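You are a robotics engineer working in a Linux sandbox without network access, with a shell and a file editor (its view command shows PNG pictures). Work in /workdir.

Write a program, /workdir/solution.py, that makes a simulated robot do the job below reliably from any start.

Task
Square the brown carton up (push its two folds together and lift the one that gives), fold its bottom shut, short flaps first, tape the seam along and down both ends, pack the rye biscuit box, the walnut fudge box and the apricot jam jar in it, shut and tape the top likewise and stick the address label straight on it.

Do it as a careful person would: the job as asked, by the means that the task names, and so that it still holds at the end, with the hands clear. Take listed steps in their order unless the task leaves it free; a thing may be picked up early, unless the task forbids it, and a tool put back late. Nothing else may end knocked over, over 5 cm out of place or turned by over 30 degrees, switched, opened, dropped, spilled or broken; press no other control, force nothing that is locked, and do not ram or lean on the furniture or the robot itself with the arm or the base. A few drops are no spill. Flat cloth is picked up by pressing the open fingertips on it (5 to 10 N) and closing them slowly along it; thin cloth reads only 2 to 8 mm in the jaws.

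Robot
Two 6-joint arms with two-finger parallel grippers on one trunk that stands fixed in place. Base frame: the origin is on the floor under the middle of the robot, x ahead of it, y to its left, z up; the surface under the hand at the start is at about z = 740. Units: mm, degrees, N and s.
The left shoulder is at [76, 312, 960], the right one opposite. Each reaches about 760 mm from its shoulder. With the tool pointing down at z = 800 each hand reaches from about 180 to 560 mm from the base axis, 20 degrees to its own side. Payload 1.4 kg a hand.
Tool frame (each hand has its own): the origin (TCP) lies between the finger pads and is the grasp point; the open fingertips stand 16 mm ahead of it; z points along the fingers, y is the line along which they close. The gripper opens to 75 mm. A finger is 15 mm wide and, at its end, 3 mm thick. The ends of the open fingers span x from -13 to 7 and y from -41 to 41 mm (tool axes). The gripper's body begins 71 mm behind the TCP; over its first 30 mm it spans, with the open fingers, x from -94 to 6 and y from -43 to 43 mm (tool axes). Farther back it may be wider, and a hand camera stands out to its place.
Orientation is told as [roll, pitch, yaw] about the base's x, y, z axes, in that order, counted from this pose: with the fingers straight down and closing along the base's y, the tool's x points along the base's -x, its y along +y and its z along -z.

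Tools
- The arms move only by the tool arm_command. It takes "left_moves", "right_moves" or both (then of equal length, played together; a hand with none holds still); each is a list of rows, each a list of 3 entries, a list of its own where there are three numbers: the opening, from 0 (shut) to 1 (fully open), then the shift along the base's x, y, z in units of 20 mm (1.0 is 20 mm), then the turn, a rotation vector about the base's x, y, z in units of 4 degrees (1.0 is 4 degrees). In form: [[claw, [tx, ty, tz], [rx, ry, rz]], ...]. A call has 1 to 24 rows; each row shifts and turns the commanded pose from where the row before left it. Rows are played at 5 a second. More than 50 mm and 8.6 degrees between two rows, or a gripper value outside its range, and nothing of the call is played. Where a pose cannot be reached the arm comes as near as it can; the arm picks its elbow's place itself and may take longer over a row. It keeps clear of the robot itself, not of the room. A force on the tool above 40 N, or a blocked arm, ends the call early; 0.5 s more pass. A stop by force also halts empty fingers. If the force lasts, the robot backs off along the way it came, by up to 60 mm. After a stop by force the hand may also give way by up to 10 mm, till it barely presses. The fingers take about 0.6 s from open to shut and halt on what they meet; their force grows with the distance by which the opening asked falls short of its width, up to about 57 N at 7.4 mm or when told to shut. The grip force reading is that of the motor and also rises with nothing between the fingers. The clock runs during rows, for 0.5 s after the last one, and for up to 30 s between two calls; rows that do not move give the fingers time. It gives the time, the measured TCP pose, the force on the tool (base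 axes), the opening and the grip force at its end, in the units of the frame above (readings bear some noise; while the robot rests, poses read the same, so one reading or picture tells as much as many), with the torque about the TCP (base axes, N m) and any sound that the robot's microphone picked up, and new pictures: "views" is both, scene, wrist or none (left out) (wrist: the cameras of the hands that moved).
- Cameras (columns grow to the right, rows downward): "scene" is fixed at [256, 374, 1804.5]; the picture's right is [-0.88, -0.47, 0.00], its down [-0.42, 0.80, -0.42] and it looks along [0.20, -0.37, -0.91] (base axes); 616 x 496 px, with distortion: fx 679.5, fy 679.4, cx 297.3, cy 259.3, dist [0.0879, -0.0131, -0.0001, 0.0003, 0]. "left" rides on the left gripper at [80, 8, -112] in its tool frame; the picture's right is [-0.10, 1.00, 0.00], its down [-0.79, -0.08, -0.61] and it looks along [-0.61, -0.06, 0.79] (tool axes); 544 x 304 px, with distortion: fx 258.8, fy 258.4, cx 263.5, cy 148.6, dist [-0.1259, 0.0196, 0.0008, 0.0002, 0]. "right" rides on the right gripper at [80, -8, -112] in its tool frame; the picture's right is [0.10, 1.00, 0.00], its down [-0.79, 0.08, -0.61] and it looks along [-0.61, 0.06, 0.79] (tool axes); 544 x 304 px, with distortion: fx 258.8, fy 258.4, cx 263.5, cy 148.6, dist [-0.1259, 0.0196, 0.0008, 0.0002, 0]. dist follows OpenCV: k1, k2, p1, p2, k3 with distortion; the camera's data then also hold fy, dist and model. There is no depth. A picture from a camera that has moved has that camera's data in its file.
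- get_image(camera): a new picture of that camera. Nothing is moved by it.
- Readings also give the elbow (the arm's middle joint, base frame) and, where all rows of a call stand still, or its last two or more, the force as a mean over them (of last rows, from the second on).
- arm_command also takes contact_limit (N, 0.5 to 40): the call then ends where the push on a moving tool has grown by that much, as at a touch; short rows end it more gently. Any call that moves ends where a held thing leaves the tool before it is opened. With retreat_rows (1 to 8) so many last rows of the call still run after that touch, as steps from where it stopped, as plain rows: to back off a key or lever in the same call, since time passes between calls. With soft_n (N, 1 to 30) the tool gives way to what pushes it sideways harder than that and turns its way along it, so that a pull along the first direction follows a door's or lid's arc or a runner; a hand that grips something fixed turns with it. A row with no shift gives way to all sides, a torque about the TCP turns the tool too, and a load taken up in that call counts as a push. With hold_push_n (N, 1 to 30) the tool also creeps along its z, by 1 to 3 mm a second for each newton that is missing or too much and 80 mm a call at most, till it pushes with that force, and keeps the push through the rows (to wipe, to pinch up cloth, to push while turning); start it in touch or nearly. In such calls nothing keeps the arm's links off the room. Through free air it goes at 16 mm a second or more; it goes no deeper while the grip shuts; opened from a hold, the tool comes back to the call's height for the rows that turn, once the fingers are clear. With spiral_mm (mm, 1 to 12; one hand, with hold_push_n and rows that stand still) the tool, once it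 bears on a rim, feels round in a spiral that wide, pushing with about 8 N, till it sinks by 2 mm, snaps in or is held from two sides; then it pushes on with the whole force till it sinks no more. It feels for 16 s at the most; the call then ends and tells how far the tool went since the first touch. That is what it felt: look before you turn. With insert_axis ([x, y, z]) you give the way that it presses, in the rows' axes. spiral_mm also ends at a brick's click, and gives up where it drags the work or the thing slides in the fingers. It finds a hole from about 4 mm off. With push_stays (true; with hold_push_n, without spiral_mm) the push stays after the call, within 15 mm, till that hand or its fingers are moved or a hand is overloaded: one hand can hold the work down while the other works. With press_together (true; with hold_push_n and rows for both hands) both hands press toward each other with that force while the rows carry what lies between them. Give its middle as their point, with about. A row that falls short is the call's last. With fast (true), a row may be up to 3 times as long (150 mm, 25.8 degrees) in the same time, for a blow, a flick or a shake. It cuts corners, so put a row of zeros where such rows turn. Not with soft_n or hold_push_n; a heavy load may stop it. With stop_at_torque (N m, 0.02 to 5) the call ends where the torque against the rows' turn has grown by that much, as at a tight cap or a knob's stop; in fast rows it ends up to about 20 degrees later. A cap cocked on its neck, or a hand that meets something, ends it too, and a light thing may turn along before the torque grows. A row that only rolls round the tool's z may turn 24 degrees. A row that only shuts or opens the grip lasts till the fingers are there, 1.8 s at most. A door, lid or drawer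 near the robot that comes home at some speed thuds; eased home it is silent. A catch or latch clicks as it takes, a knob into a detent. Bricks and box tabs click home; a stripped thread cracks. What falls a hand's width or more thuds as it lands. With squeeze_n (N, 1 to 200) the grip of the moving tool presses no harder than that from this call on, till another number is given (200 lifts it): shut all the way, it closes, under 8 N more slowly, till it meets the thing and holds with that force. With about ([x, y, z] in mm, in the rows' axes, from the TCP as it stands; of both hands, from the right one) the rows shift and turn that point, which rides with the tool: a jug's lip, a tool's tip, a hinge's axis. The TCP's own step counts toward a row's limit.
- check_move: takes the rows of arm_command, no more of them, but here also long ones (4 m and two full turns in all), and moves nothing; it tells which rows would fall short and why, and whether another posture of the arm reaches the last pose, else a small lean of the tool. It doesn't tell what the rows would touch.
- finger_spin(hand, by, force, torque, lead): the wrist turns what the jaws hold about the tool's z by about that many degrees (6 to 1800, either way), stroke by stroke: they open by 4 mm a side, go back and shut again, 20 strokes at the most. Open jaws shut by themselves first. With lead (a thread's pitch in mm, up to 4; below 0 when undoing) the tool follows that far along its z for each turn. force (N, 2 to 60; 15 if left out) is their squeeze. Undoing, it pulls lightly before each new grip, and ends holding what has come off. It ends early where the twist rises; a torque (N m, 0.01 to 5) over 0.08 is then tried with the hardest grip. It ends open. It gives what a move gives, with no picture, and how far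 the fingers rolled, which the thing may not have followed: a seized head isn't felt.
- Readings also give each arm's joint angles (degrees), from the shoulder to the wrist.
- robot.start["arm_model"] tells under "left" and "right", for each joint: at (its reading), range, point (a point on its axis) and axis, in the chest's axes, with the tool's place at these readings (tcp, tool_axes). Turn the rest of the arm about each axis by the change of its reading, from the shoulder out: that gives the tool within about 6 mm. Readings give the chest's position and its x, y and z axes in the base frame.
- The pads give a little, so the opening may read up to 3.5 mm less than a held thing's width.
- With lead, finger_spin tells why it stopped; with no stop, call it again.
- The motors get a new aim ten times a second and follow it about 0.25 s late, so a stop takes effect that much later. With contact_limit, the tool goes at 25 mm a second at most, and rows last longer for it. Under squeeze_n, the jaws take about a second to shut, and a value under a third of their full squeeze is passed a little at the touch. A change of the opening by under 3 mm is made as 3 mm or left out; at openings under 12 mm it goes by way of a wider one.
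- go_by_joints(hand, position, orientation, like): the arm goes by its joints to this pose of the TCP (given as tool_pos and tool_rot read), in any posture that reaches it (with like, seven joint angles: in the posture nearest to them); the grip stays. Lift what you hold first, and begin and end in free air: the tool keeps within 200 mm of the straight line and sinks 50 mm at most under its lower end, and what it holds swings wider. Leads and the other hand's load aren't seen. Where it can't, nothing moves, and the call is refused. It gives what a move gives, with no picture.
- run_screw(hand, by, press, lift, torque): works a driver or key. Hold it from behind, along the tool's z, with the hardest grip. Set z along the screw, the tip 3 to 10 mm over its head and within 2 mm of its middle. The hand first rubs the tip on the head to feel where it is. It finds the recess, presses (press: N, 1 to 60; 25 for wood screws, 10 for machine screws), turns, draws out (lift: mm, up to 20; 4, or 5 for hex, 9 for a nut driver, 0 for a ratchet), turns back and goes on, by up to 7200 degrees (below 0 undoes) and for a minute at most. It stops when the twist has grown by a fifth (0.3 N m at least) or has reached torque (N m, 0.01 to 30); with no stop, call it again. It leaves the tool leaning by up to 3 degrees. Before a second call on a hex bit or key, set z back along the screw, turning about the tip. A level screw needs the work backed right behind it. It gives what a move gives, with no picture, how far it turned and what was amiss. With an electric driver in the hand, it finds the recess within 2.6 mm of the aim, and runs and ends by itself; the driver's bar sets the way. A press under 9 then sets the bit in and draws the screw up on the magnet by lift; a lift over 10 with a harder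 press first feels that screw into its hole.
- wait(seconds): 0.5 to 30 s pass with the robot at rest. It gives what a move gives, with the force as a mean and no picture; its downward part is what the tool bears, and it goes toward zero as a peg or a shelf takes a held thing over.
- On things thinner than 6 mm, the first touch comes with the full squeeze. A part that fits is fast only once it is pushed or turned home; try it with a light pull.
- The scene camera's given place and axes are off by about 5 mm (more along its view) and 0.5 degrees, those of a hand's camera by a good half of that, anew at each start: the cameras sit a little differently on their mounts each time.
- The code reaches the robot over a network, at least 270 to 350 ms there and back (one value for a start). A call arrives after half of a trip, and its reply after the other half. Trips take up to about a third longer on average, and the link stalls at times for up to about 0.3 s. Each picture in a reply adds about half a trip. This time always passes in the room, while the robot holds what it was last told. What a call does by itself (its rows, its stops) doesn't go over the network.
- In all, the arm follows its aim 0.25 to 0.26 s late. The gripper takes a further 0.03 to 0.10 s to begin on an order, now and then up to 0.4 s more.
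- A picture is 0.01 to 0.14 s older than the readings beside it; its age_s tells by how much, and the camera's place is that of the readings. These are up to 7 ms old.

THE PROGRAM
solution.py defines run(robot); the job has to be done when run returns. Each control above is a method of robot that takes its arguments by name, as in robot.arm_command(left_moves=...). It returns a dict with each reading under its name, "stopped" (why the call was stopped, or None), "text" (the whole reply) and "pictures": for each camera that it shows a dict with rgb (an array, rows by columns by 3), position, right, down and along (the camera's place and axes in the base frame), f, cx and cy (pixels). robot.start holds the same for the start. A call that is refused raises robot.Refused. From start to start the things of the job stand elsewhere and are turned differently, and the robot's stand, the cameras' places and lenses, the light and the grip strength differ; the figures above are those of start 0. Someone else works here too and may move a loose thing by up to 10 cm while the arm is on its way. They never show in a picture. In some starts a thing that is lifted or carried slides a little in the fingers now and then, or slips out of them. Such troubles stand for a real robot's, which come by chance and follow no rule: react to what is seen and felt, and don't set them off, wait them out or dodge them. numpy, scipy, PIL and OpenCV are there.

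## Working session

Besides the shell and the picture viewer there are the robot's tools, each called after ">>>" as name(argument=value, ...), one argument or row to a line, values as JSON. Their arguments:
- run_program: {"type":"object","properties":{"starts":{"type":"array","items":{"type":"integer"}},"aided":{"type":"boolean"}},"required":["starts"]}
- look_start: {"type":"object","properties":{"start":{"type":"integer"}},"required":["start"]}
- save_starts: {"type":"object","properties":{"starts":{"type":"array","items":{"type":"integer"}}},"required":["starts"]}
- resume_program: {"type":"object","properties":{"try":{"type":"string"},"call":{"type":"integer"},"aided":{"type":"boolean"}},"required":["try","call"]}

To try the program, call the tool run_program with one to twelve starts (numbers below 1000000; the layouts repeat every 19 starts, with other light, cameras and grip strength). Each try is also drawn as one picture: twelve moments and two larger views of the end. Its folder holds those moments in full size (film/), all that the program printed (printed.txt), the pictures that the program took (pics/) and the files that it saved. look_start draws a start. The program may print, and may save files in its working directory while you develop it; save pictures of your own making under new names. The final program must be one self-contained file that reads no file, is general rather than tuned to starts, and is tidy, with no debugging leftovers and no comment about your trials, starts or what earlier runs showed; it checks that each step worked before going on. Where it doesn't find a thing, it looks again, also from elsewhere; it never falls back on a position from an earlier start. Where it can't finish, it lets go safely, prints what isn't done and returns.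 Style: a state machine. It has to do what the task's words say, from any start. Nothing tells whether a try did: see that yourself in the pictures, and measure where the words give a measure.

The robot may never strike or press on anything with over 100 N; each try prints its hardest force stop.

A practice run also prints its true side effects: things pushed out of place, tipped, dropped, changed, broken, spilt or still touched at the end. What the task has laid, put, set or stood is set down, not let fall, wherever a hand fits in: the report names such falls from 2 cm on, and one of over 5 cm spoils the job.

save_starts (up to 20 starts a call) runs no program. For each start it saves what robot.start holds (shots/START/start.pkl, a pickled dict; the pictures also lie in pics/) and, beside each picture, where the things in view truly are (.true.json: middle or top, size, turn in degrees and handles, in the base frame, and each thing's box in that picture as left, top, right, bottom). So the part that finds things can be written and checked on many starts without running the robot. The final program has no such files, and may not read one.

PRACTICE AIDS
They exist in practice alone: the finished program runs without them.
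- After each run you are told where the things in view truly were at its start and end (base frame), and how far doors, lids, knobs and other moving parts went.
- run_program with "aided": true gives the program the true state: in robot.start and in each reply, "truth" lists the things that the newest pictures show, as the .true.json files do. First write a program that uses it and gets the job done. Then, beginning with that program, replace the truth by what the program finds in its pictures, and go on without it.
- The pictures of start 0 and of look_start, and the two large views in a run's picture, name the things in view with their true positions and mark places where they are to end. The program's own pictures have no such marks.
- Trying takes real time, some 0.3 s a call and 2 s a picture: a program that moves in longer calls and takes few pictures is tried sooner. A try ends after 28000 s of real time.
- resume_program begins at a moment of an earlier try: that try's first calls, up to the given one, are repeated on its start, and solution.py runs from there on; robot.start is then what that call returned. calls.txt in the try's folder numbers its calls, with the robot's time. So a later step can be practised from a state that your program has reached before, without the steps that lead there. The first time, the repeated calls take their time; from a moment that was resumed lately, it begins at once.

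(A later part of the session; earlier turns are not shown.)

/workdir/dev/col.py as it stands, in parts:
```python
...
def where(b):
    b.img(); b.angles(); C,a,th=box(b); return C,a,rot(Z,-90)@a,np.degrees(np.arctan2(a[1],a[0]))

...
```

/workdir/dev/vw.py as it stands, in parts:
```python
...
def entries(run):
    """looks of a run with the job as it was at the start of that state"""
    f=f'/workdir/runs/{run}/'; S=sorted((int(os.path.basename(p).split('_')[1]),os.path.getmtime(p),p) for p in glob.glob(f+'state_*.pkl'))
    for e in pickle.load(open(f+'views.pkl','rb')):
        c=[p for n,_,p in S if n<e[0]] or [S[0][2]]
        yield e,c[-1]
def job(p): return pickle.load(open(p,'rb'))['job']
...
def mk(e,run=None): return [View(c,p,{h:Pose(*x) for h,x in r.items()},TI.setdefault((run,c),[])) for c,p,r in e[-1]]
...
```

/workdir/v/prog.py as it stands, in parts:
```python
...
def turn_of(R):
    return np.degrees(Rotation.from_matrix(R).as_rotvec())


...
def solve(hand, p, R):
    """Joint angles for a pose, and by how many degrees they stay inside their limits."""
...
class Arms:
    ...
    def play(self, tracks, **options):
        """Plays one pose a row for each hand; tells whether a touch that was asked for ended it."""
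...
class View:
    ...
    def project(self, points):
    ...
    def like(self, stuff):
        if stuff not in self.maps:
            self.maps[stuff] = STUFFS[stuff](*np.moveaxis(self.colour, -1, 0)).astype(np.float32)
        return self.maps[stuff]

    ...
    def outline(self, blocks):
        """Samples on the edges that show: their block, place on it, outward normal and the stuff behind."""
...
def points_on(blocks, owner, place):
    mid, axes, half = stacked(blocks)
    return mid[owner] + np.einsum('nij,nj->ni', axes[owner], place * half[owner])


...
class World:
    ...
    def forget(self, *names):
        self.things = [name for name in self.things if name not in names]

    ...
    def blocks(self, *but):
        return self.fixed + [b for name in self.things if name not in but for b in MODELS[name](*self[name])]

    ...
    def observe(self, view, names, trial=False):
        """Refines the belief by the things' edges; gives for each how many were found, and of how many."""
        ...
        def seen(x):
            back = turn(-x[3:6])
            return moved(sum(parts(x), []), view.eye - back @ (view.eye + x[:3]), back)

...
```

```bash
cd /workdir; grep -n "class World" src/b_eyes.py; sed -n '/^class World/,$p' src/b_eyes.py
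```

```text
373:class World:
class World:
    """One Gaussian belief about the errors of the cameras and joints and about where the things are."""

    def __init__(self, arms):
        self.arms = arms
        self.random = np.random.default_rng(0)
        self.mean, self.cov, self.slots = np.zeros(0), np.zeros((0, 0)), {}
        self.things, self.fixed = [], []
        self.tints = {camera: [] for camera in ('scene', *HANDS)}
        self.put('scene', np.zeros(6), (5, 5, 8, .5, .5, .5))
        for hand in HANDS:
            self.put(hand, (0, .6, -.7, 1.2, 0, 0), (1, .35, .5, 1, 1.6, 3.5))
            self.put(hand + ' camera', np.zeros(6), (2.5, 2.5, 4, .3, .3, .3))

    def __getitem__(self, name):
        return self.mean[self.slots[name]]

    def spread(self, name):
        return np.sqrt(np.diag(self.cov)[self.slots[name]])

    def put(self, name, value, spread):
        if name not in self.slots:
            self.slots[name] = np.arange(len(value)) + len(self.mean)
            self.mean, self.cov = np.pad(self.mean, (0, len(value))), np.pad(self.cov, (0, len(value)))
        slot = self.slots[name]
        self.mean[slot] = value
        self.cov[slot, :] = self.cov[:, slot] = 0
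        self.cov[slot, slot] = np.square(spread)
        if name in MODELS and name not in self.things:
            self.things.append(name)

    def loosen(self, name, spread):
        slot = self.slots[name]
        self.cov[slot, slot] += np.square(spread)

    def belief(self):
        return self.mean.copy(), self.cov.copy()

    def believe(self, belief):
        size = len(belief[0])
        self.mean[:size], self.cov[:size, :size] = belief
        self.cov[:size, size:] = self.cov[size:, :size] = 0

    def forget(self, *names):
        self.things = [name for name in self.things if name not in names]

    @contextmanager
    def without(self, *names):
        things = self.things
        self.forget(*names)
        yield
        self.things = things

    def blocks(self, *but):
        return self.fixed + [b for name in self.things if name not in but for b in MODELS[name](*self[name])]

    def shoot(self, camera):
        picture = self.arms.robot.get_image(camera=camera)['pictures'][camera]
        load = norm(self.arms.force(camera)) if camera in HANDS else 0
        return View(camera, picture, {hand: self.arms.reading(hand) for hand in HANDS}, self.tints[camera], load)

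    def aim(self, view):
        """Sets the view's camera right; gives how its shift and turn depend on the belief."""
        camera, slopes = view.camera, np.zeros((6, len(self.mean)))
        view.hands = {hand: offset_pose(hand, reading, self[hand])._replace(grip=reading.grip)
                      for hand, reading in view.readings.items()}
        view.hidden = [b for hand in HANDS if hand != camera for b in arm_blocks(hand, view.hands[hand], 14)]
        view.eye, view.R = view.told[:2]
        mount = camera
        if camera in HANDS:
            mount, read, true = camera + ' camera', view.readings[camera], view.hands[camera]
            change = true.R @ read.R.T
            view.eye, view.R = true.p + change @ (view.eye - read.p), change @ view.R
            view.hidden += arm_blocks(camera, true, 6)[:11]
            points, axes = (part[0] for part in chain(camera, solve(camera, true.p, true.R)[0])[2:])
            slopes[:, self.slots[camera]] = np.vstack([np.radians(np.cross(axes, view.eye - points)).T, axes.T])
        slopes[:, self.slots[mount]] = np.kron(np.eye(2), view.R)
        view.eye, view.R = view.eye + view.R @ self[mount][:3], view.R @ turn(self[mount][3:])
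        return slopes

    def update(self, slopes, cov, change, cov_after):
        gain = self.cov @ slopes.T @ np.linalg.inv(cov)
        self.mean = self.mean + gain @ change
        self.cov = self.cov - gain @ (cov - cov_after) @ gain.T

    def observe(self, view, names, trial=False):
        """Refines the belief by the things' edges; gives for each how many were found, and of how many."""
        slopes = np.vstack([self.aim(view)] + [np.eye(len(self.mean))[self.slots[name]] for name in names])
        view.hidden += self.blocks(*names)
        mean = np.concatenate([np.zeros(6)] + [self[name] for name in names])
        cov = slopes @ self.cov @ slopes.T + np.diag(np.r_[np.repeat(view.play, 3) ** 2, np.full(len(mean) - 6, 1e-6)])
        cuts = np.cumsum([6] + [len(self.slots[name]) for name in names])

        def parts(x):
            return [MODELS[name](*x[a:b]) for name, a, b in zip(names, cuts, cuts[1:])]

        def seen(x):
            back = turn(-x[3:6])
            return moved(sum(parts(x), []), view.eye - back @ (view.eye + x[:3]), back)

        x, cov_after, owner, found = fit_edges(view, seen, mean, cov, self.random)
        if not trial:
            self.update(slopes, cov, x - mean, cov_after)
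            view.eye, view.R = view.eye + x[:3], turn(x[3:6]) @ view.R
        whose = np.repeat(np.arange(len(names)), [len(part) for part in parts(x)])[owner]
        return {name: (int(found[whose == i].sum()), int((whose == i).sum())) for i, name in enumerate(names)}

    def count_edges(self, name, views):
        return np.sum([self.observe(view, [name], trial=True)[name] for view in views], 0)

    def locate(self, view, name, spread=(10, 10, 6)):
        """Looks for a thing where it was and wherever it seems to be; tells whether it was found."""
        self.aim(view)
        known = name in self.things
        before = self.belief()
        places = [self[name]] if known else []
        if name in PATTERNS:
            places += search(view, name, self.blocks(name), *places)
        else:
            places.append(search_outline(view, MODELS[name], self[name], self.blocks(name)))
        best = (4, None)
        for place in places:
            self.put(name, place, spread)
            found, count = self.observe(view, [name], trial=True)[name]
            if found > .3 * count and found > best[0] * 1.1:
                best = (found, place)
        if best[1] is not None:
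            self.put(name, best[1], spread)
            self.observe(view, [name])
        elif known:
            self.believe(before)
        else:
            self.forget(name)
        return best[1] is not None

    def touch_table(self, hand):
        """Refines the belief by the fact that the hand's lowest fingertip is on the table."""
        reading = self.arms.reading(hand)
        q = solve(hand, reading.p, reading.R)[0] + self[hand]
        p, R, points, axes = (part[0] for part in chain(hand, q))
        tip = p + R @ tip_corner(R, -Z, reading.grip)
        slopes = np.zeros((1, len(self.mean)))
        slopes[0, self.slots[hand]] = np.radians(np.cross(axes, tip - points)[:, 2])
        miss = TABLE - tip[2] - .07 * self.arms.force(hand)[2]
        if abs(miss) < 5:
            self.update(slopes, slopes @ self.cov @ slopes.T + .2, vec(miss), np.zeros((1, 1)))

    def measure_fingertips(self, hand, views):
        """Finds how the camera sits on the hand from where the open fingertips show."""
        view, slot = views[0], self.slots[hand + ' camera']
        lightest = np.max([v.colour[..., 0] for v in views], 0)
        for tip in FINGERTIPS:
            slopes = self.aim(view)
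            slopes[:, self.slots[hand]] = 0
            point = view.hands[hand].p + view.hands[hand].R @ tip
            uv = view.project(point)
            u, v = np.rint(uv).astype(int) - 16
            window = np.exp(lightest[v:v + 32, u:u + 32])
            low, high = np.percentile(window, (3, 70))
            dark = window < (low + high) / 2
            rows = np.nonzero(dark.sum(1) >= 2)[0]
            if high < 1.6 * low or not 0 < rows[0] < 28:
                continue
            shown = vec(u + np.nonzero(dark[rows[0] + 1])[0].mean(), v + rows[0])
            motions = np.vstack([-np.eye(3), -np.radians(np.cross(np.eye(3), point - view.eye))])
            slopes = (view.project(point + motions) - uv).T @ slopes
            cov = slopes @ self.cov @ slopes.T + .7 * np.eye(2)
            self.update(slopes, cov, shown - uv, np.zeros((2, 2)))

    def settle(self):
        """Hands the joints' offsets to the arms, and takes the cameras as known from now on."""
        for name in ['scene', *HANDS, *(hand + ' camera' for hand in HANDS)]:
            self.put(name, self[name], 1e-3)
        self.arms.offsets = {hand: self[hand] for hand in HANDS}
```

```bash
cd /workdir/dev; grep -n "look" ../runs/144_start129/log.txt | cut -c1-130 | sed -n '1,200p' | awk 'NR%2==0' | head -24; grep "label" ../runs/144_start129/log.txt | cut -c1-140 | head -20; timeout 100 python vw.py 144_start129:680,388
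```

```text
30: [61] look flat ca 0.72 true(486,69,-119) err(-6,7,1) s66/111 l79/91 r59/85
44: [85] look flat ca 0.74 true(485,70,-119) err(-6,7,1) s70/111 l78/89 r64/84
54: [102] look flat ca 0.64 true(485,70,-119) err(-7,6,1) s133/203 l102/124 r40/102
81: [130] look lying c 0.49 true(484,63,-120,-,-) err(-7,6,1,-,-) s170/272 l18/61 r11/70
103: [162] look bottom 0.37 true(455,-5,156,0,0,0,14,1) err(-6,6,0,1,1,-1,-1,1) s147/307 r15/185 l104/247 r59/188 l53/267 s25/226
114: [177] look bottom 0.41 true(451,4,154,-1,0,0,11,1) err(-6,7,0,1,2,-2,0,1) s103/213 r13/195 l108/227 r59/218 l14/284 s1/234
126: [194] look bottom 0.44 true(451,4,154,-1,0,0,11,1) err(-6,6,0,1,1,-2,-9,2) s106/213 l103/252 r72/168
128: [194] look bottom 0.35 true(-,-,-,-,-,-,-,-) err(-,-,-,-,-,-,-,-) s104/343 l18/274 r11/228 l98/309 r78/172 s85/273
130: [194] look bottom NO true(-,-,-,-,-,-,-,-) err(-,-,-,-,-,-,-,-) s35/194 l28/243 r20/212 l84/291 r56/208 s35/159
135: [203] look bottom 0.31 true(451,4,154,-1,0,0,11,1) err(0,9,-1,2,0,-1,1,-2) s32/91 l80/186 r13/157 l76/181 r13/168 s23/109
146: [217] look gun 0.50 true(539,-379,2) err(-5,9,2) r53/109 s3/3
183: [266] look bottom 0.53 true(427,-6,151,2,101,100,-6,-9) err(-4,7,0,1,-1,-3,1,0) s104/205 l77/143 l68/154 s99/201 s110/204 l80
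206: [291] look gun 0.58 true(520,-389,43) err(-5,6,2) r47/76 s7/16
247: [342] look gun 0.56 true(537,-389,48) err(-5,8,1) r40/65 s6/17
294: [401] look bottom NO true(437,15,160,2,90,90,90,90) err(-9,-12,-3,-2,-90,-90,-95,-95) s50/238 l89/279 r61/212 l96/292 r58/189
296: [401] look bottom NO true(-,-,-,-,-,-,-,-) err(-,-,-,-,-,-,-,-) s64/262 l97/285 r58/218 l101/302 r56/186 s60/271
298: [401] look bottom 0.38 true(-,-,-,-,-,-,-,-) err(-,-,-,-,-,-,-,-) s90/229 l59/285 r20/216 l110/321 r91/207 s74/195
306: [412] look bottom 0.45 true(438,17,160,2,90,90,90,90) err(-4,7,1,2,0,0,-14,-1) s27/46 l77/206
348: [465] look bottom 0.37 true(442,35,165,2,90,90,90,90) err(-8,8,0,-1,0,0,-8,-13) s88/232 r12/206 l37/238 r54/199 l87/253 s54/1
373: [500] look rye bis 0.40 true(504,308,-102) err(-6,9,1) l25/67 s0/0 s0/0 l25/67 l22/67 s0/0
386: [516] look walnut  0.36 true(378,300,173) err(-10,4,0) l9/43 s10/25 s15/26 l15/50 l9/43 s10/25
399: [533] look apricot 0.89 true(596,356,-113) err(-12,11,0) l31/36 s0/0
413: [551] look top 0.38 true(440,9,149,-2,-2,-1,-11,-10) err(-6,7,0,0,2,-2,0,0) s142/274 r16/211 l114/232 r75/203 l77/269 s64/247
452: [595] look top 0.49 true(432,8,148,-2,90,90,53,90) err(-4,6,0,2,-1,0,0,-1) s39/65 l87/228
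675 lay_label t1779 |r (38,-47,87) e(1,0,-1) F(-1,-2,0) g0 
676 lay_label t1783 |l (17,55,89) e(0,0,-7) F(4,-3,0) g75 
678 lay_label t1785 |r (37,-45,74) e(1,1,0) F(0,-1,0) g0 
 [680] look label NO true(586,-206,815,-3,0) err(-134,174,50,-30,34) s0/46 l2/67 l2/67 s0/50 s0/46 l2/72
681 lay_label t1788 |r (37,-46,72) e(1,0,-2) F(2,3,0) g0 
 [683] look label NO true(586,-206,815,-3,0) err(-134,171,48,-30,34) s0/46 l0/61 l0/61 s0/46 s0/46 l2/69
684 lay_label t1791 |r (37,-46,72) e(1,0,-3) F(1,1,-1) g0 
685 lay_label t1796 |r (51,-46,20) e(1,1,-2) F(0,-2,2) g0 
686 lay_label t1799 |l (-42,-39,56) e(0,-1,-7) F(2,-1,0) g20 
687 lay_label t1800 |l (-42,-38,35) e(-1,-2,-5) F(0,0,1) g0 
689 lay_label t1807 |l (-4,-36,20) e(-4,-7,9) F(0,-1,16) g0 
690 lay_label t1809 |r (49,-45,24) e(1,2,-4) F(0,1,-1) g14 
691 lay_label t1814 |r (137,-106,73) e(-1,1,-5) F(-2,-1,0) g14 
692 lay_label t1815 |l (-5,-37,32) e(0,0,-8) F(-1,-1,-2) g0 
 [708] look label NO true(-,-,-,-,-) err(-,-,-,-,-) s0/60 r0/78 l0/68 r0/78 l0/68 s0/60
 [732] look label NO true(-,-,-,-,-) err(-,-,-,-,-) s0/60 r0/78 l0/72 r0/78 l0/72 s0/60
 [756] look label NO true(-,-,-,-,-) err(-,-,-,-,-) s0/60 r0/78 l0/57 r0/78 l0/57 s0/60
```

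View /workdir/v/a.png

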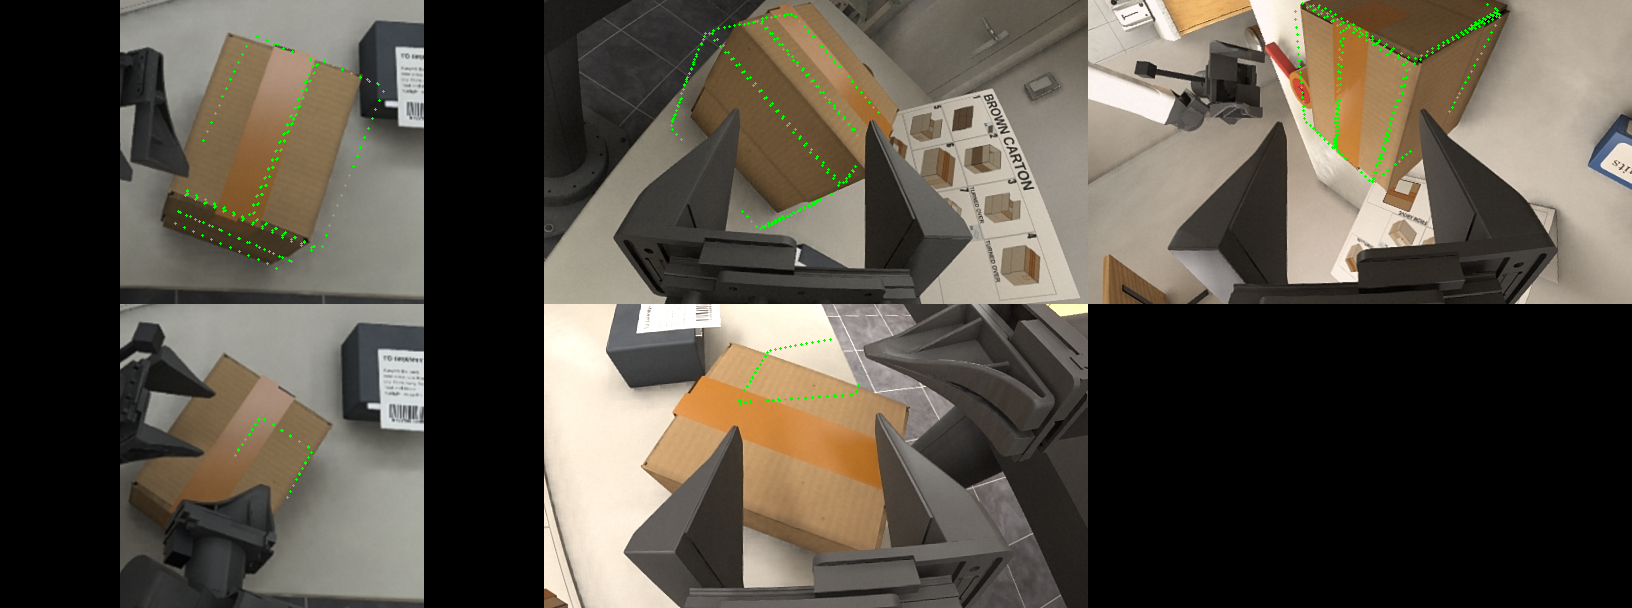

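```bash
cd /workdir; sed -n '1,/^def standing/p' src/b_eyes.py | head -190
```

```text
# ---------------------------------------------------------------- the cameras

# How much a pixel looks like each stuff, from its lightness, red over blue and purple over green,
# all as logarithms and counted from the table's.
STUFFS = {
    'card': lambda l, r, p: (ramp(r, .14, .28) * ramp(r, 1.25, 1) * ramp(p, -.42, -.26) * ramp(p, .45, .25)
                             * ramp(l, -2.4, -1.9)),
    'blue': lambda l, r, p: ramp(r, -.13, -.3) * ramp(l, -1.9, -1.5),
    'yellow': lambda l, r, p: ramp(r, .3, .55) * ramp(p, -.2, -.36),
    'gold': lambda l, r, p: ramp(r, .12, .3) * ramp(p, .1, -.05),
    'roll': lambda l, r, p: ramp(r, .45, .7) * ramp(p, .55, .3),
    'red': lambda l, r, p: ramp(r, .25, .45) * ramp(p, .25, .45),
    'dark': lambda l, r, p: ramp(l, -.35, -.6) * ramp(r, .12, 0),
    'white': lambda l, r, p: ramp(l, -.35, 0) * ramp(r, .22, .1),
}
EDGES = [(k, np.roll([0, i, j], k)) for k in range(3) for i in (1, -1) for j in (1, -1)]
FINGERTIPS = np.array([[7, 38.8, 16], [7, -38.8, 16]])
PLAN_STEP = 4
PLAN = np.moveaxis(np.mgrid[100:900:PLAN_STEP, -760:760:PLAN_STEP], 0, -1)  # the table as a grid of places


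class View:
    """A picture, its camera, and the arms' readings when it was taken.

    tints collects the table's colour in that camera's pictures.
    """

    def __init__(self, camera, picture, readings, tints, load=0):
        self.camera, self.readings = camera, readings
        self.play = (.5, .02) if camera == 'scene' else vec(.8, .25) * max(1, load / 3.5 - 1)
        self.told = Pose(vec(*picture['position']), np.column_stack([picture[k] for k in ('right', 'down', 'along')]))
        self.eye, self.R = self.told[:2]
        self.K = np.array([[picture['f'], 0, picture['cx']],
                           [0, picture.get('fy', picture['f']), picture['cy']], [0, 0, 1.]])
        self.dist = vec(*picture.get('dist', [0] * 5))
        self.rgb = np.asarray(picture['rgb'])
        self.hands, self.hidden, self.maps = readings, [], {}
        self.smooth = cv2.GaussianBlur(self.rgb.astype(np.float32), (0, 0), .8) + 6
        red, green, blue = np.moveaxis(np.log(self.smooth), -1, 0)
        colour = np.stack([np.log(self.smooth.mean(2)), red - blue, red + blue - 2 * green], -1)
        tints.append(self.table_colour(colour))
        usual = np.median(tints, 0)
        self.colour = (colour - usual - X * np.clip(tints[-1][0] - usual[0], -.25, .25)).astype(np.float32)

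    def table_colour(self, colour):
        grid = np.mgrid[200:700:8, -600:600:8].reshape(2, -1).T
        uv = self.project(np.column_stack([grid, np.full(len(grid), TABLE)]))
        uv = uv[self.inside(uv)].astype(int)
        seen = colour[uv[:, 1], uv[:, 0]] if len(uv) > 300 else colour.reshape(-1, 3)
        light = seen[seen[:, 0] > np.percentile(seen[:, 0], 90) - .6]
        if (light[:, 0] < 5.52).mean() > .1:
            light = light[light[:, 0] < 5.52]
        return np.median(light[light[:, 1] < np.percentile(light[:, 1], 12) + .2], 0)

    def inside(self, uv, border=1):
        return ((uv > border) & (uv < vec(*self.rgb.shape[1::-1]) - 1 - border)).all(-1)

    def project(self, points):
        local = (points - self.eye) @ self.R
        x, y = np.moveaxis(local[..., :2] / np.maximum(local[..., 2:], 1e-3), -1, 0)
        k1, k2, p1, p2, k3 = self.dist
        r = np.minimum(x * x + y * y, 3)
        bent = np.stack([x * k + 2 * p1 * x * y + p2 * (r + 2 * x * x),
                         y * k + 2 * p2 * x * y + p1 * (r + 2 * y * y)], -1)
        return np.where((r < 3)[..., None], bent * np.diag(self.K)[:2] + self.K[:2, 2], -1e4)

    def rays(self, uv):
        flat = cv2.undistortPointsIter(uv.reshape(-1, 1, 2), self.K, self.dist, None, None, (3, 20, 1e-7))
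        rays = np.column_stack([flat.reshape(-1, 2), np.ones(len(flat))]) @ self.R.T
        return rays / norm(rays)[:, None]

    def like(self, stuff):
        if stuff not in self.maps:
            self.maps[stuff] = STUFFS[stuff](*np.moveaxis(self.colour, -1, 0)).astype(np.float32)
        return self.maps[stuff]

    @staticmethod
    def sample(image, uv):
        uv = uv.astype(np.float32)
        return cv2.remap(image, uv[..., 0], uv[..., 1], cv2.INTER_LINEAR, borderMode=cv2.BORDER_REPLICATE)

    def share(self, stuff, points):
        """How much the picture looks like that stuff at the points, as a mean over each row of them."""
        return self.sample(self.like(stuff), self.project(points)).mean(-1)

    def uncovered(self, blocks):
        """1 where the picture shows none of the blocks."""
        mask = np.ones(self.rgb.shape[:2], np.uint8)
        signs = np.array([(i, j, k) for i in (1, -1) for j in (1, -1) for k in (1, -1)])
        for b in blocks:
            local = (b.mid + (signs * b.half) @ b.axes.T - self.eye) @ self.R
            if local[:, 2].max() > 15:
                uv = local[:, :2] / np.maximum(local[:, 2:], 15) * np.diag(self.K)[:2] + self.K[:2, 2]
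                cv2.fillConvexPoly(mask, cv2.convexHull(uv.astype(np.int32)), 0)
        return mask.astype(np.float32)

    def plan(self, image, height, covers=()):
        """The image as seen from straight above at that height, and where it is valid."""
        uv = self.project(np.dstack([PLAN, np.full(PLAN.shape[:2], height)]))
        valid = self.inside(uv) * self.sample(self.uncovered(self.hidden + list(covers)), uv)
        return self.sample(image, uv), valid.astype(np.float32)

    def cast(self, rays, blocks):
        """The first block that each ray meets (-1 for none), how far off it is and its normal there."""
        mid, axes, half = stacked(blocks)
        origin = np.einsum('bi,bij->bj', self.eye - mid, axes)
        way = (rays @ axes.transpose(1, 0, 2).reshape(3, -1)).reshape(len(rays), -1, 3)
        way = np.where(np.abs(way) < 1e-9, 1e-9, way)
        near, far = -origin / way - half / np.abs(way), -origin / way + half / np.abs(way)
        depth = near.max(2)
        depth = np.where((depth < far.min(2)) & (depth > 0), depth, 1e9)
        first, each = depth.argmin(1), np.arange(len(rays))
        normal = axes[first, :, near[each, first].argmax(1)]
        return np.where(depth[each, first] < 1e9, first, -1), depth[each, first], normal

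    def outline(self, blocks):
        """Samples on the edges that show: their block, place on it, outward normal and the stuff behind."""
        samples = []
        for i, b in enumerate(blocks):
            scale = self.K[0, 0] / max(norm(b.mid - self.eye), 60)
            for k, middle in EDGES if b.stuff in STUFFS else ():
                count = min(int(2 * b.half[k] * scale / 7 + .5), 24)
                samples += [(i, k, *(middle + np.eye(3)[k] * ((2 * j + 1) / count - 1))) for j in range(count)]
        samples = np.array(samples).reshape(-1, 5)
        owner, along, place = samples[:, 0].astype(int), samples[:, 1].astype(int), samples[:, 2:]
        points = points_on(blocks, owner, place)
        uv, depth = self.project(points), norm(points - self.eye)
        tangent = self.project(points + stacked(blocks)[1][owner, :, along]) - uv
        keep = self.inside(uv, 3) & (norm(tangent) * depth / self.K[0, 0] > .3)
        owner, place, uv, depth, tangent = (a[keep] for a in (owner, place, uv, depth, tangent))
        if not len(owner):
            return owner, place, uv, owner
        normal = tangent[:, ::-1] * (1, -1) / norm(tangent)[:, None]
        everything = blocks + self.hidden
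        (a, depth_a, face_a), (b, depth_b, face_b) = (
            self.cast(self.rays(uv + s * .25 * normal), everything) for s in (-1, 1))
        flip = depth_b < depth_a
        normal[flip] *= -1
        a, b = np.where(flip, b, a), np.where(flip, a, b)
        stuffs = np.array([each.stuff for each in everything] + [''])
        mine = ((a == owner) | (b == owner)) & (np.abs(np.minimum(depth_a, depth_b) - depth) < 4)
        shows = (np.abs(depth_a - depth_b) > 3) | (np.abs((face_a * face_b).sum(1)) < .8) | (stuffs[a] != stuffs[b])
        keep = mine & shows & (stuffs[a] == stuffs[owner])
        return owner[keep], place[keep], normal[keep], stuffs[b][keep]

    def evidence(self, uv, normal, inner, outer, reach):
        """For each sample and half pixel along its normal: how much an edge of its kind shows there."""
        steps = np.arange(-reach - 3, reach + 3.1, .5)[None, :, None]
        tangent = normal[:, ::-1] * (1, -1)
        lines = [uv[:, None] + steps * normal[:, None] + k * tangent[:, None] for k in (-2, 0, 2)]

        def read(image):
            return sum(self.sample(image, line) for line in lines) / 3

        rgb = read(self.smooth)
        change = rgb[:, 8:-4] - rgb[:, 4:-8]
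        red, green, blue = np.moveaxis(2 * change / (rgb[:, 8:-4] + rgb[:, 4:-8]), -1, 0)
        slope = np.sqrt((red + green + blue) ** 2 / 9 + 1.5 * (red - blue) ** 2 + .7 * (red + blue - 2 * green) ** 2)
        steep = norm(change)
        peak = ramp(steep / (cv2.dilate(steep, np.ones((1, 7), np.uint8)) + 1e-6), .75, 1)
        edge = peak * slope ** 2 / (slope ** 2 + .11 ** 2)
        for stuff in set(inner):
            like = read(self.like(stuff))
            within, beyond = np.maximum(like[:, 1:-11], like[:, 3:-9]), like[:, 12:]
            fits = np.where((outer == stuff)[:, None], .6 * np.maximum(beyond, .4), 1 - .8 * beyond)
            edge = np.where((inner == stuff)[:, None], edge * within * fits, edge)
        return edge * self.inside(lines[1][:, 6:-6], 2)


def points_on(blocks, owner, place):
    mid, axes, half = stacked(blocks)
    return mid[owner] + np.einsum('nij,nj->ni', axes[owner], place * half[owner])


def fit_edges(view, model, mean, cov, random):
    """Fits the edges of model(x) to the picture, from many starts and from coarse to fine.

    Gives x, its covariance, and for each edge sample its block and whether it was found.
    """
    root, size = np.linalg.cholesky(cov), len(mean)
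    best = np.zeros(size)
    for stage in range(3):
        x = mean + root @ best
        blocks = model(x)
        owner, place, normal, outer = view.outline(blocks)
        if not len(owner):
            return mean, cov, owner, owner > 0
        uv = view.project(points_on(blocks, owner, place))
        nudged = [view.project(points_on(model(x + .01 * column), owner, place)) for column in root.T]
```

```bash
cd /workdir/dev; cat > t1.py <<'E'
from vw import *
import sys
for run in sys.argv[1:]:
    rows={'left':[],'right':[],'scene':[]}
    for e,p in entries(run):
        n,name,spread,before,after,t,packs=e
        if name not in('bottom','top') or np.isnan(t[:3]).any(): continue
        W=job(p).world
        if len(rows['right'])>5: break
        st=np.where(np.isnan(t),after,t)
        vs=mk(e,run)
        for v in vs:
            if v.camera=='scene': continue
            W.forget(*CARTONS); W.put(name,st,np.r_[9,9,1.5,1,2,2,2,2]); 
            o=W.observe(v,[name])[name]; d=W[name]-st
            rows[v.camera].append(1)
            print(run[-3:],n,v.camera[0],o,I(d[:3]),end=' | ')
        print()
    print({k:np.round(W[k],1) for k in ('left','right','left camera','right camera')})
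E
timeout 200 python t1.py 144_start129 144_start128
```

```text
129 162 r (41, 202) (14,12,-1) | 129 162 l (108, 261) (-7,3,1) | 
129 166 l (29, 179) (-6,5,1) | 129 166 r (38, 193) (14,12,-1) | 
129 177 r (33, 183) (13,12,-1) | 129 177 l (121, 229) (-5,5,0) | 
129 181 l (29, 184) (-3,5,1) | 129 181 r (31, 173) (13,12,-1) | 
129 194 l (106, 232) (-3,4,0) | 129 194 r (82, 164) (-5,5,0) | 
129 199 r (30, 170) (5,9,-1) | 129 199 l (128, 268) (-6,4,0) | 
{'left': array([-1. ,  0.3, -0.3,  2.7, -0.5, -2.5]), 'right': array([ 0.8,  0.2, -1.4,  0.9, -0.1,  2.7]), 'left camera': array([ 0. , -1.5,  9.2,  0.1,  0.5,  0.4]), 'right camera': array([ 2.7, -1.4, -1.9, -0.4, -0.1, -0.1])}
128 146 r (109, 217) (11,-9,-1) | 128 146 l (126, 214) (8,-3,-1) | 
128 161 r (119, 222) (11,-8,-1) | 128 161 l (128, 233) (10,-2,-1) | 
128 188 r (128, 217) (11,-9,-1) | 128 188 l (160, 260) (11,-3,-1) | 
128 213 l (83, 149) (11,-2,0) | 
128 232 l (122, 202) (12,-3,-1) | 
128 284 r (80, 184) (7,-7,0) | 128 284 l (146, 292) (7,-4,0) | 
128 307 r (104, 213) (9,-11,-1) | 128 307 l (118, 201) (7,-2,0) | 
128 322 r (110, 207) (9,-10,-1) | 128 322 l (121, 194) (8,-1,0) | 
{'left': array([ 1.2,  0.1, -0.7, -2.1,  2.2,  0.5]), 'right': array([-1.2,  0.8,  0.2, -1.3, -1.1,  3.1]), 'left camera': array([-0.1, -3.1,  3.3, -0.1,  0.1, -0. ]), 'right camera': array([-2.2,  2. , -8.6,  0.1,  0.3, -1.3])}
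```

```bash
cd /workdir/dev; cat > t1.py <<'E'
from vw import *
import sys
run='144_start129'; ims=[]
for e,p in entries(run):
    n,name,spread,before,after,t,packs=e
    if n not in (177,) or name!='bottom': continue
    W=job(p).world; J=job(p)
    for v in mk(e,run):
        if v.camera!='right': continue
        st=t+np.r_[-5,5,0,0,0,0,0,0]; W.forget(*CARTONS); W.put(name,st,.1); W.aim(v); B=MODELS[name](*st)
        v.hidden+=W.blocks(name)
        owner,place,normal,outer=v.outline(B); uv=v.project(points_on(B,owner,place)); im=v.rgb.copy()
        for u in uv: cv2.circle(im,tuple(int(x) for x in u),1,(0,255,0),-1)
        ims+=[im,np.dstack([v.like('card')*255]*3).astype(np.uint8)]
        print(v.play,np.round(solve('right',*v.readings['right'][:2])[0]),v.readings['right'].p, np.round(W.tints['right'],2)[-3:] if len(W.tints['right']) else '')
    break
cv2.imwrite('/workdir/v/a.png',np.hstack(ims)[...,::-1])
E
timeout 200 python t1.py; grep -n "^1[5-7][0-9] " ../runs/144_start129/log.txt | grep "|r" | cut -c1-110 | tail -4
```

```text
[0.8 0.2] [ 4. 35. 68. 83. 37. -0.] [ 411.6 -138.7 1013.1] [[ 4.9  0.2 -0.1]
 [ 4.9  0.1 -0.1]
 [ 4.9  0.1 -0.1]]
99:155 stand_up t370 |r (474,71,969) e(3,4,4) F(-2,-2,0) g45 
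100:156 stand_up t372 |r (461,50,1013) e(-1,0,-4) F(2,2,0) g45 
101:158 place_car t379 |r (-47,-142,98) e(0,0,-1) F(-2,0,0) g75 
112:173 place_car t419 |r (-47,-143,98) e(0,-1,-2) F(0,1,1) g75 
```

View /workdir/v/a.png

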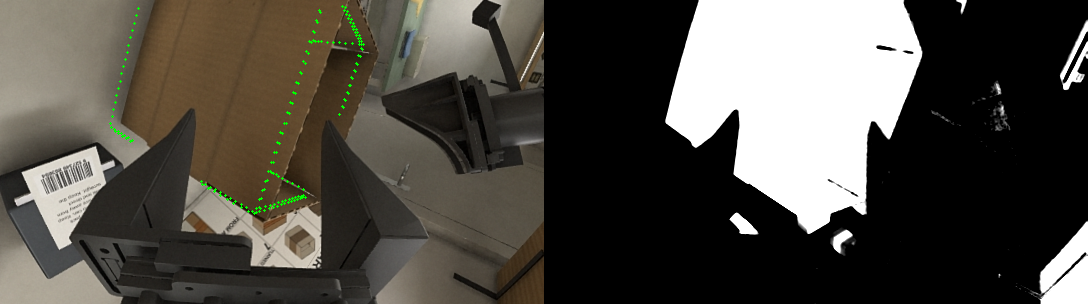

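```bash
cd /workdir/dev; cat > t1.py <<'E'
from vw import *
import sys,copy
def calib(run,hand):
    E=[]; seen=set()
    for e,p in entries(run):
        n,name,spread,before,after,t,packs=e
        if name in('share','label') or t is None or np.isnan(t[:3]).any() or n in seen: continue
        seen.add(n)
        for v in mk(e,run):
            if v.camera==hand and v.play[0]<1: E.append((n,name,np.where(np.isnan(t),after,t),np.isnan(t),v,job(p).world))
    W0=E[-1][-1]; print(run,hand,'survey',np.round(W0[hand],1),np.round(W0[hand+' camera'],1))
    W=copy.deepcopy(W0); W.things=[]
    for it in range(2):
        W.put(hand,W[hand],(1,.35,.5,1,1.6,3.5)); W.put(hand+' camera',W[hand+' camera'],(1,1,2,.3,.3,.3)); out=''
        for n,name,st,nan,v,_ in E[::-1] if it==0 else E:
            W.things=[]; W.put(name,st,np.where(nan,3,.6)); W.aim(v); e0,R0=v.eye,v.R; v.play=(1,.8); o=W.observe(v,[name])[name]
            d=turn_of(v.R@R0.T)@R0
            out+=f'{n}{name[:3]} {o[0]}/{o[1]} q5={solve(hand,*v.readings[hand][:2])[0][4]:.0f} {np.round(d,1)}; '
        print(np.round(W[hand],1),np.round(W[hand+' camera'],1))
    print(out)
calib('144_start129','right')
E
timeout 300 python t1.py
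```

```text
144_start129 right survey [ 0.8  0.2 -1.4  0.9 -0.1  2.7] [ 2.7 -1.4 -1.9 -0.4 -0.1 -0.1]
[ 0.6 -0.1  0.4 -1.5  1.7  2.4] [ 1.8 -1.2 -4.6 -0.7 -0.1  0.1]
[ 0.7 -0.5  1.4 -2.4  1.9  2.7] [ 2.1 -1.1 -5.4 -0.8  0.1  0.2]
49fla 81/85 q5=89 [-0.1  0.1  0.3]; 61fla 82/87 q5=89 [-0.1 -0.1  0.3]; 73fla 83/87 q5=89 [-0.1 -0.1  0.3]; 85fla 83/87 q5=89 [-0.1 -0.1  0.3]; 97fla 80/85 q5=89 [-0.1 -0.1  0.2]; 102fla 87/107 q5=68 [-0.3  0.2  0.2]; 130fla 0/130 q5=69 [-0.   0.1  0. ]; 144lyi 121/276 q5=122 [-0.2 -0.3  0.6]; 162bot 91/184 q5=37 [ 0.3  0.4 -1.2]; 166bot 92/180 q5=37 [ 0.2  0.3 -1. ]; 177bot 92/184 q5=37 [ 0.1  0.3 -0.7]; 181bot 92/180 q5=37 [ 0.1  0.3 -0.7]; 194bot 101/169 q5=85 [-0.   0.8 -0.4]; 199bot 71/166 q5=21 [-0.  -0.1 -0.6]; 203bot 71/162 q5=21 [-0.  -0.1 -0.5]; 214bot 92/177 q5=36 [-0.2 -0.  -0.2]; 217gun 47/99 q5=120 [-0.1  0.4  1. ]; 241bot 87/157 q5=31 [ 0.2  0.1 -0.2]; 291gun 42/76 q5=117 [-0.6  0.5  0.9]; 337bot 85/201 q5=26 [-0.3 -0.1  0. ]; 342gun 39/67 q5=117 [-0.1  0.4  0.7]; 388bot 88/213 q5=17 [-0.3  0.  -0.3]; 401bot 93/191 q5=91 [-0.2  0.4  0.2]; 406bot 72/174 q5=60 [-0.2  0.5  0.1]; 418gun 46/71 q5=117 [-0.5  0.2  0.8]; 465bot 73/182 q5=60 [-0.1  0.2  0.1]; 488top 117/202 q5=43 [-0.1  0.2  0.1]; 551top 114/208 q5=43 [ 0.1  0.2 -0.2]; 601gun 37/67 q5=117 [-0.4  0.3  0.8]; 606gun 49/83 q5=83 [-1.6 -0.7  0.5]; 647top 71/187 q5=43 [-0.1 -0.  -0.1]; 650gun 48/78 q5=117 [-0.4 -0.   0.5]; 664gun 45/96 q5=120 [-0.  -0.1  0.7]; 668fee 131/150 q5=89 [-0.   0.1  0.4]; 670fee 73/104 q5=92 [-0.5 -0.4  0.1]; 708top 71/178 q5=43 [-0.1  0.1 -0.1]; 732top 70/179 q5=43 [-0.2 -0.1 -0.1]; 756top 66/175 q5=43 [-0.2 -0.1 -0.1]; 
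```

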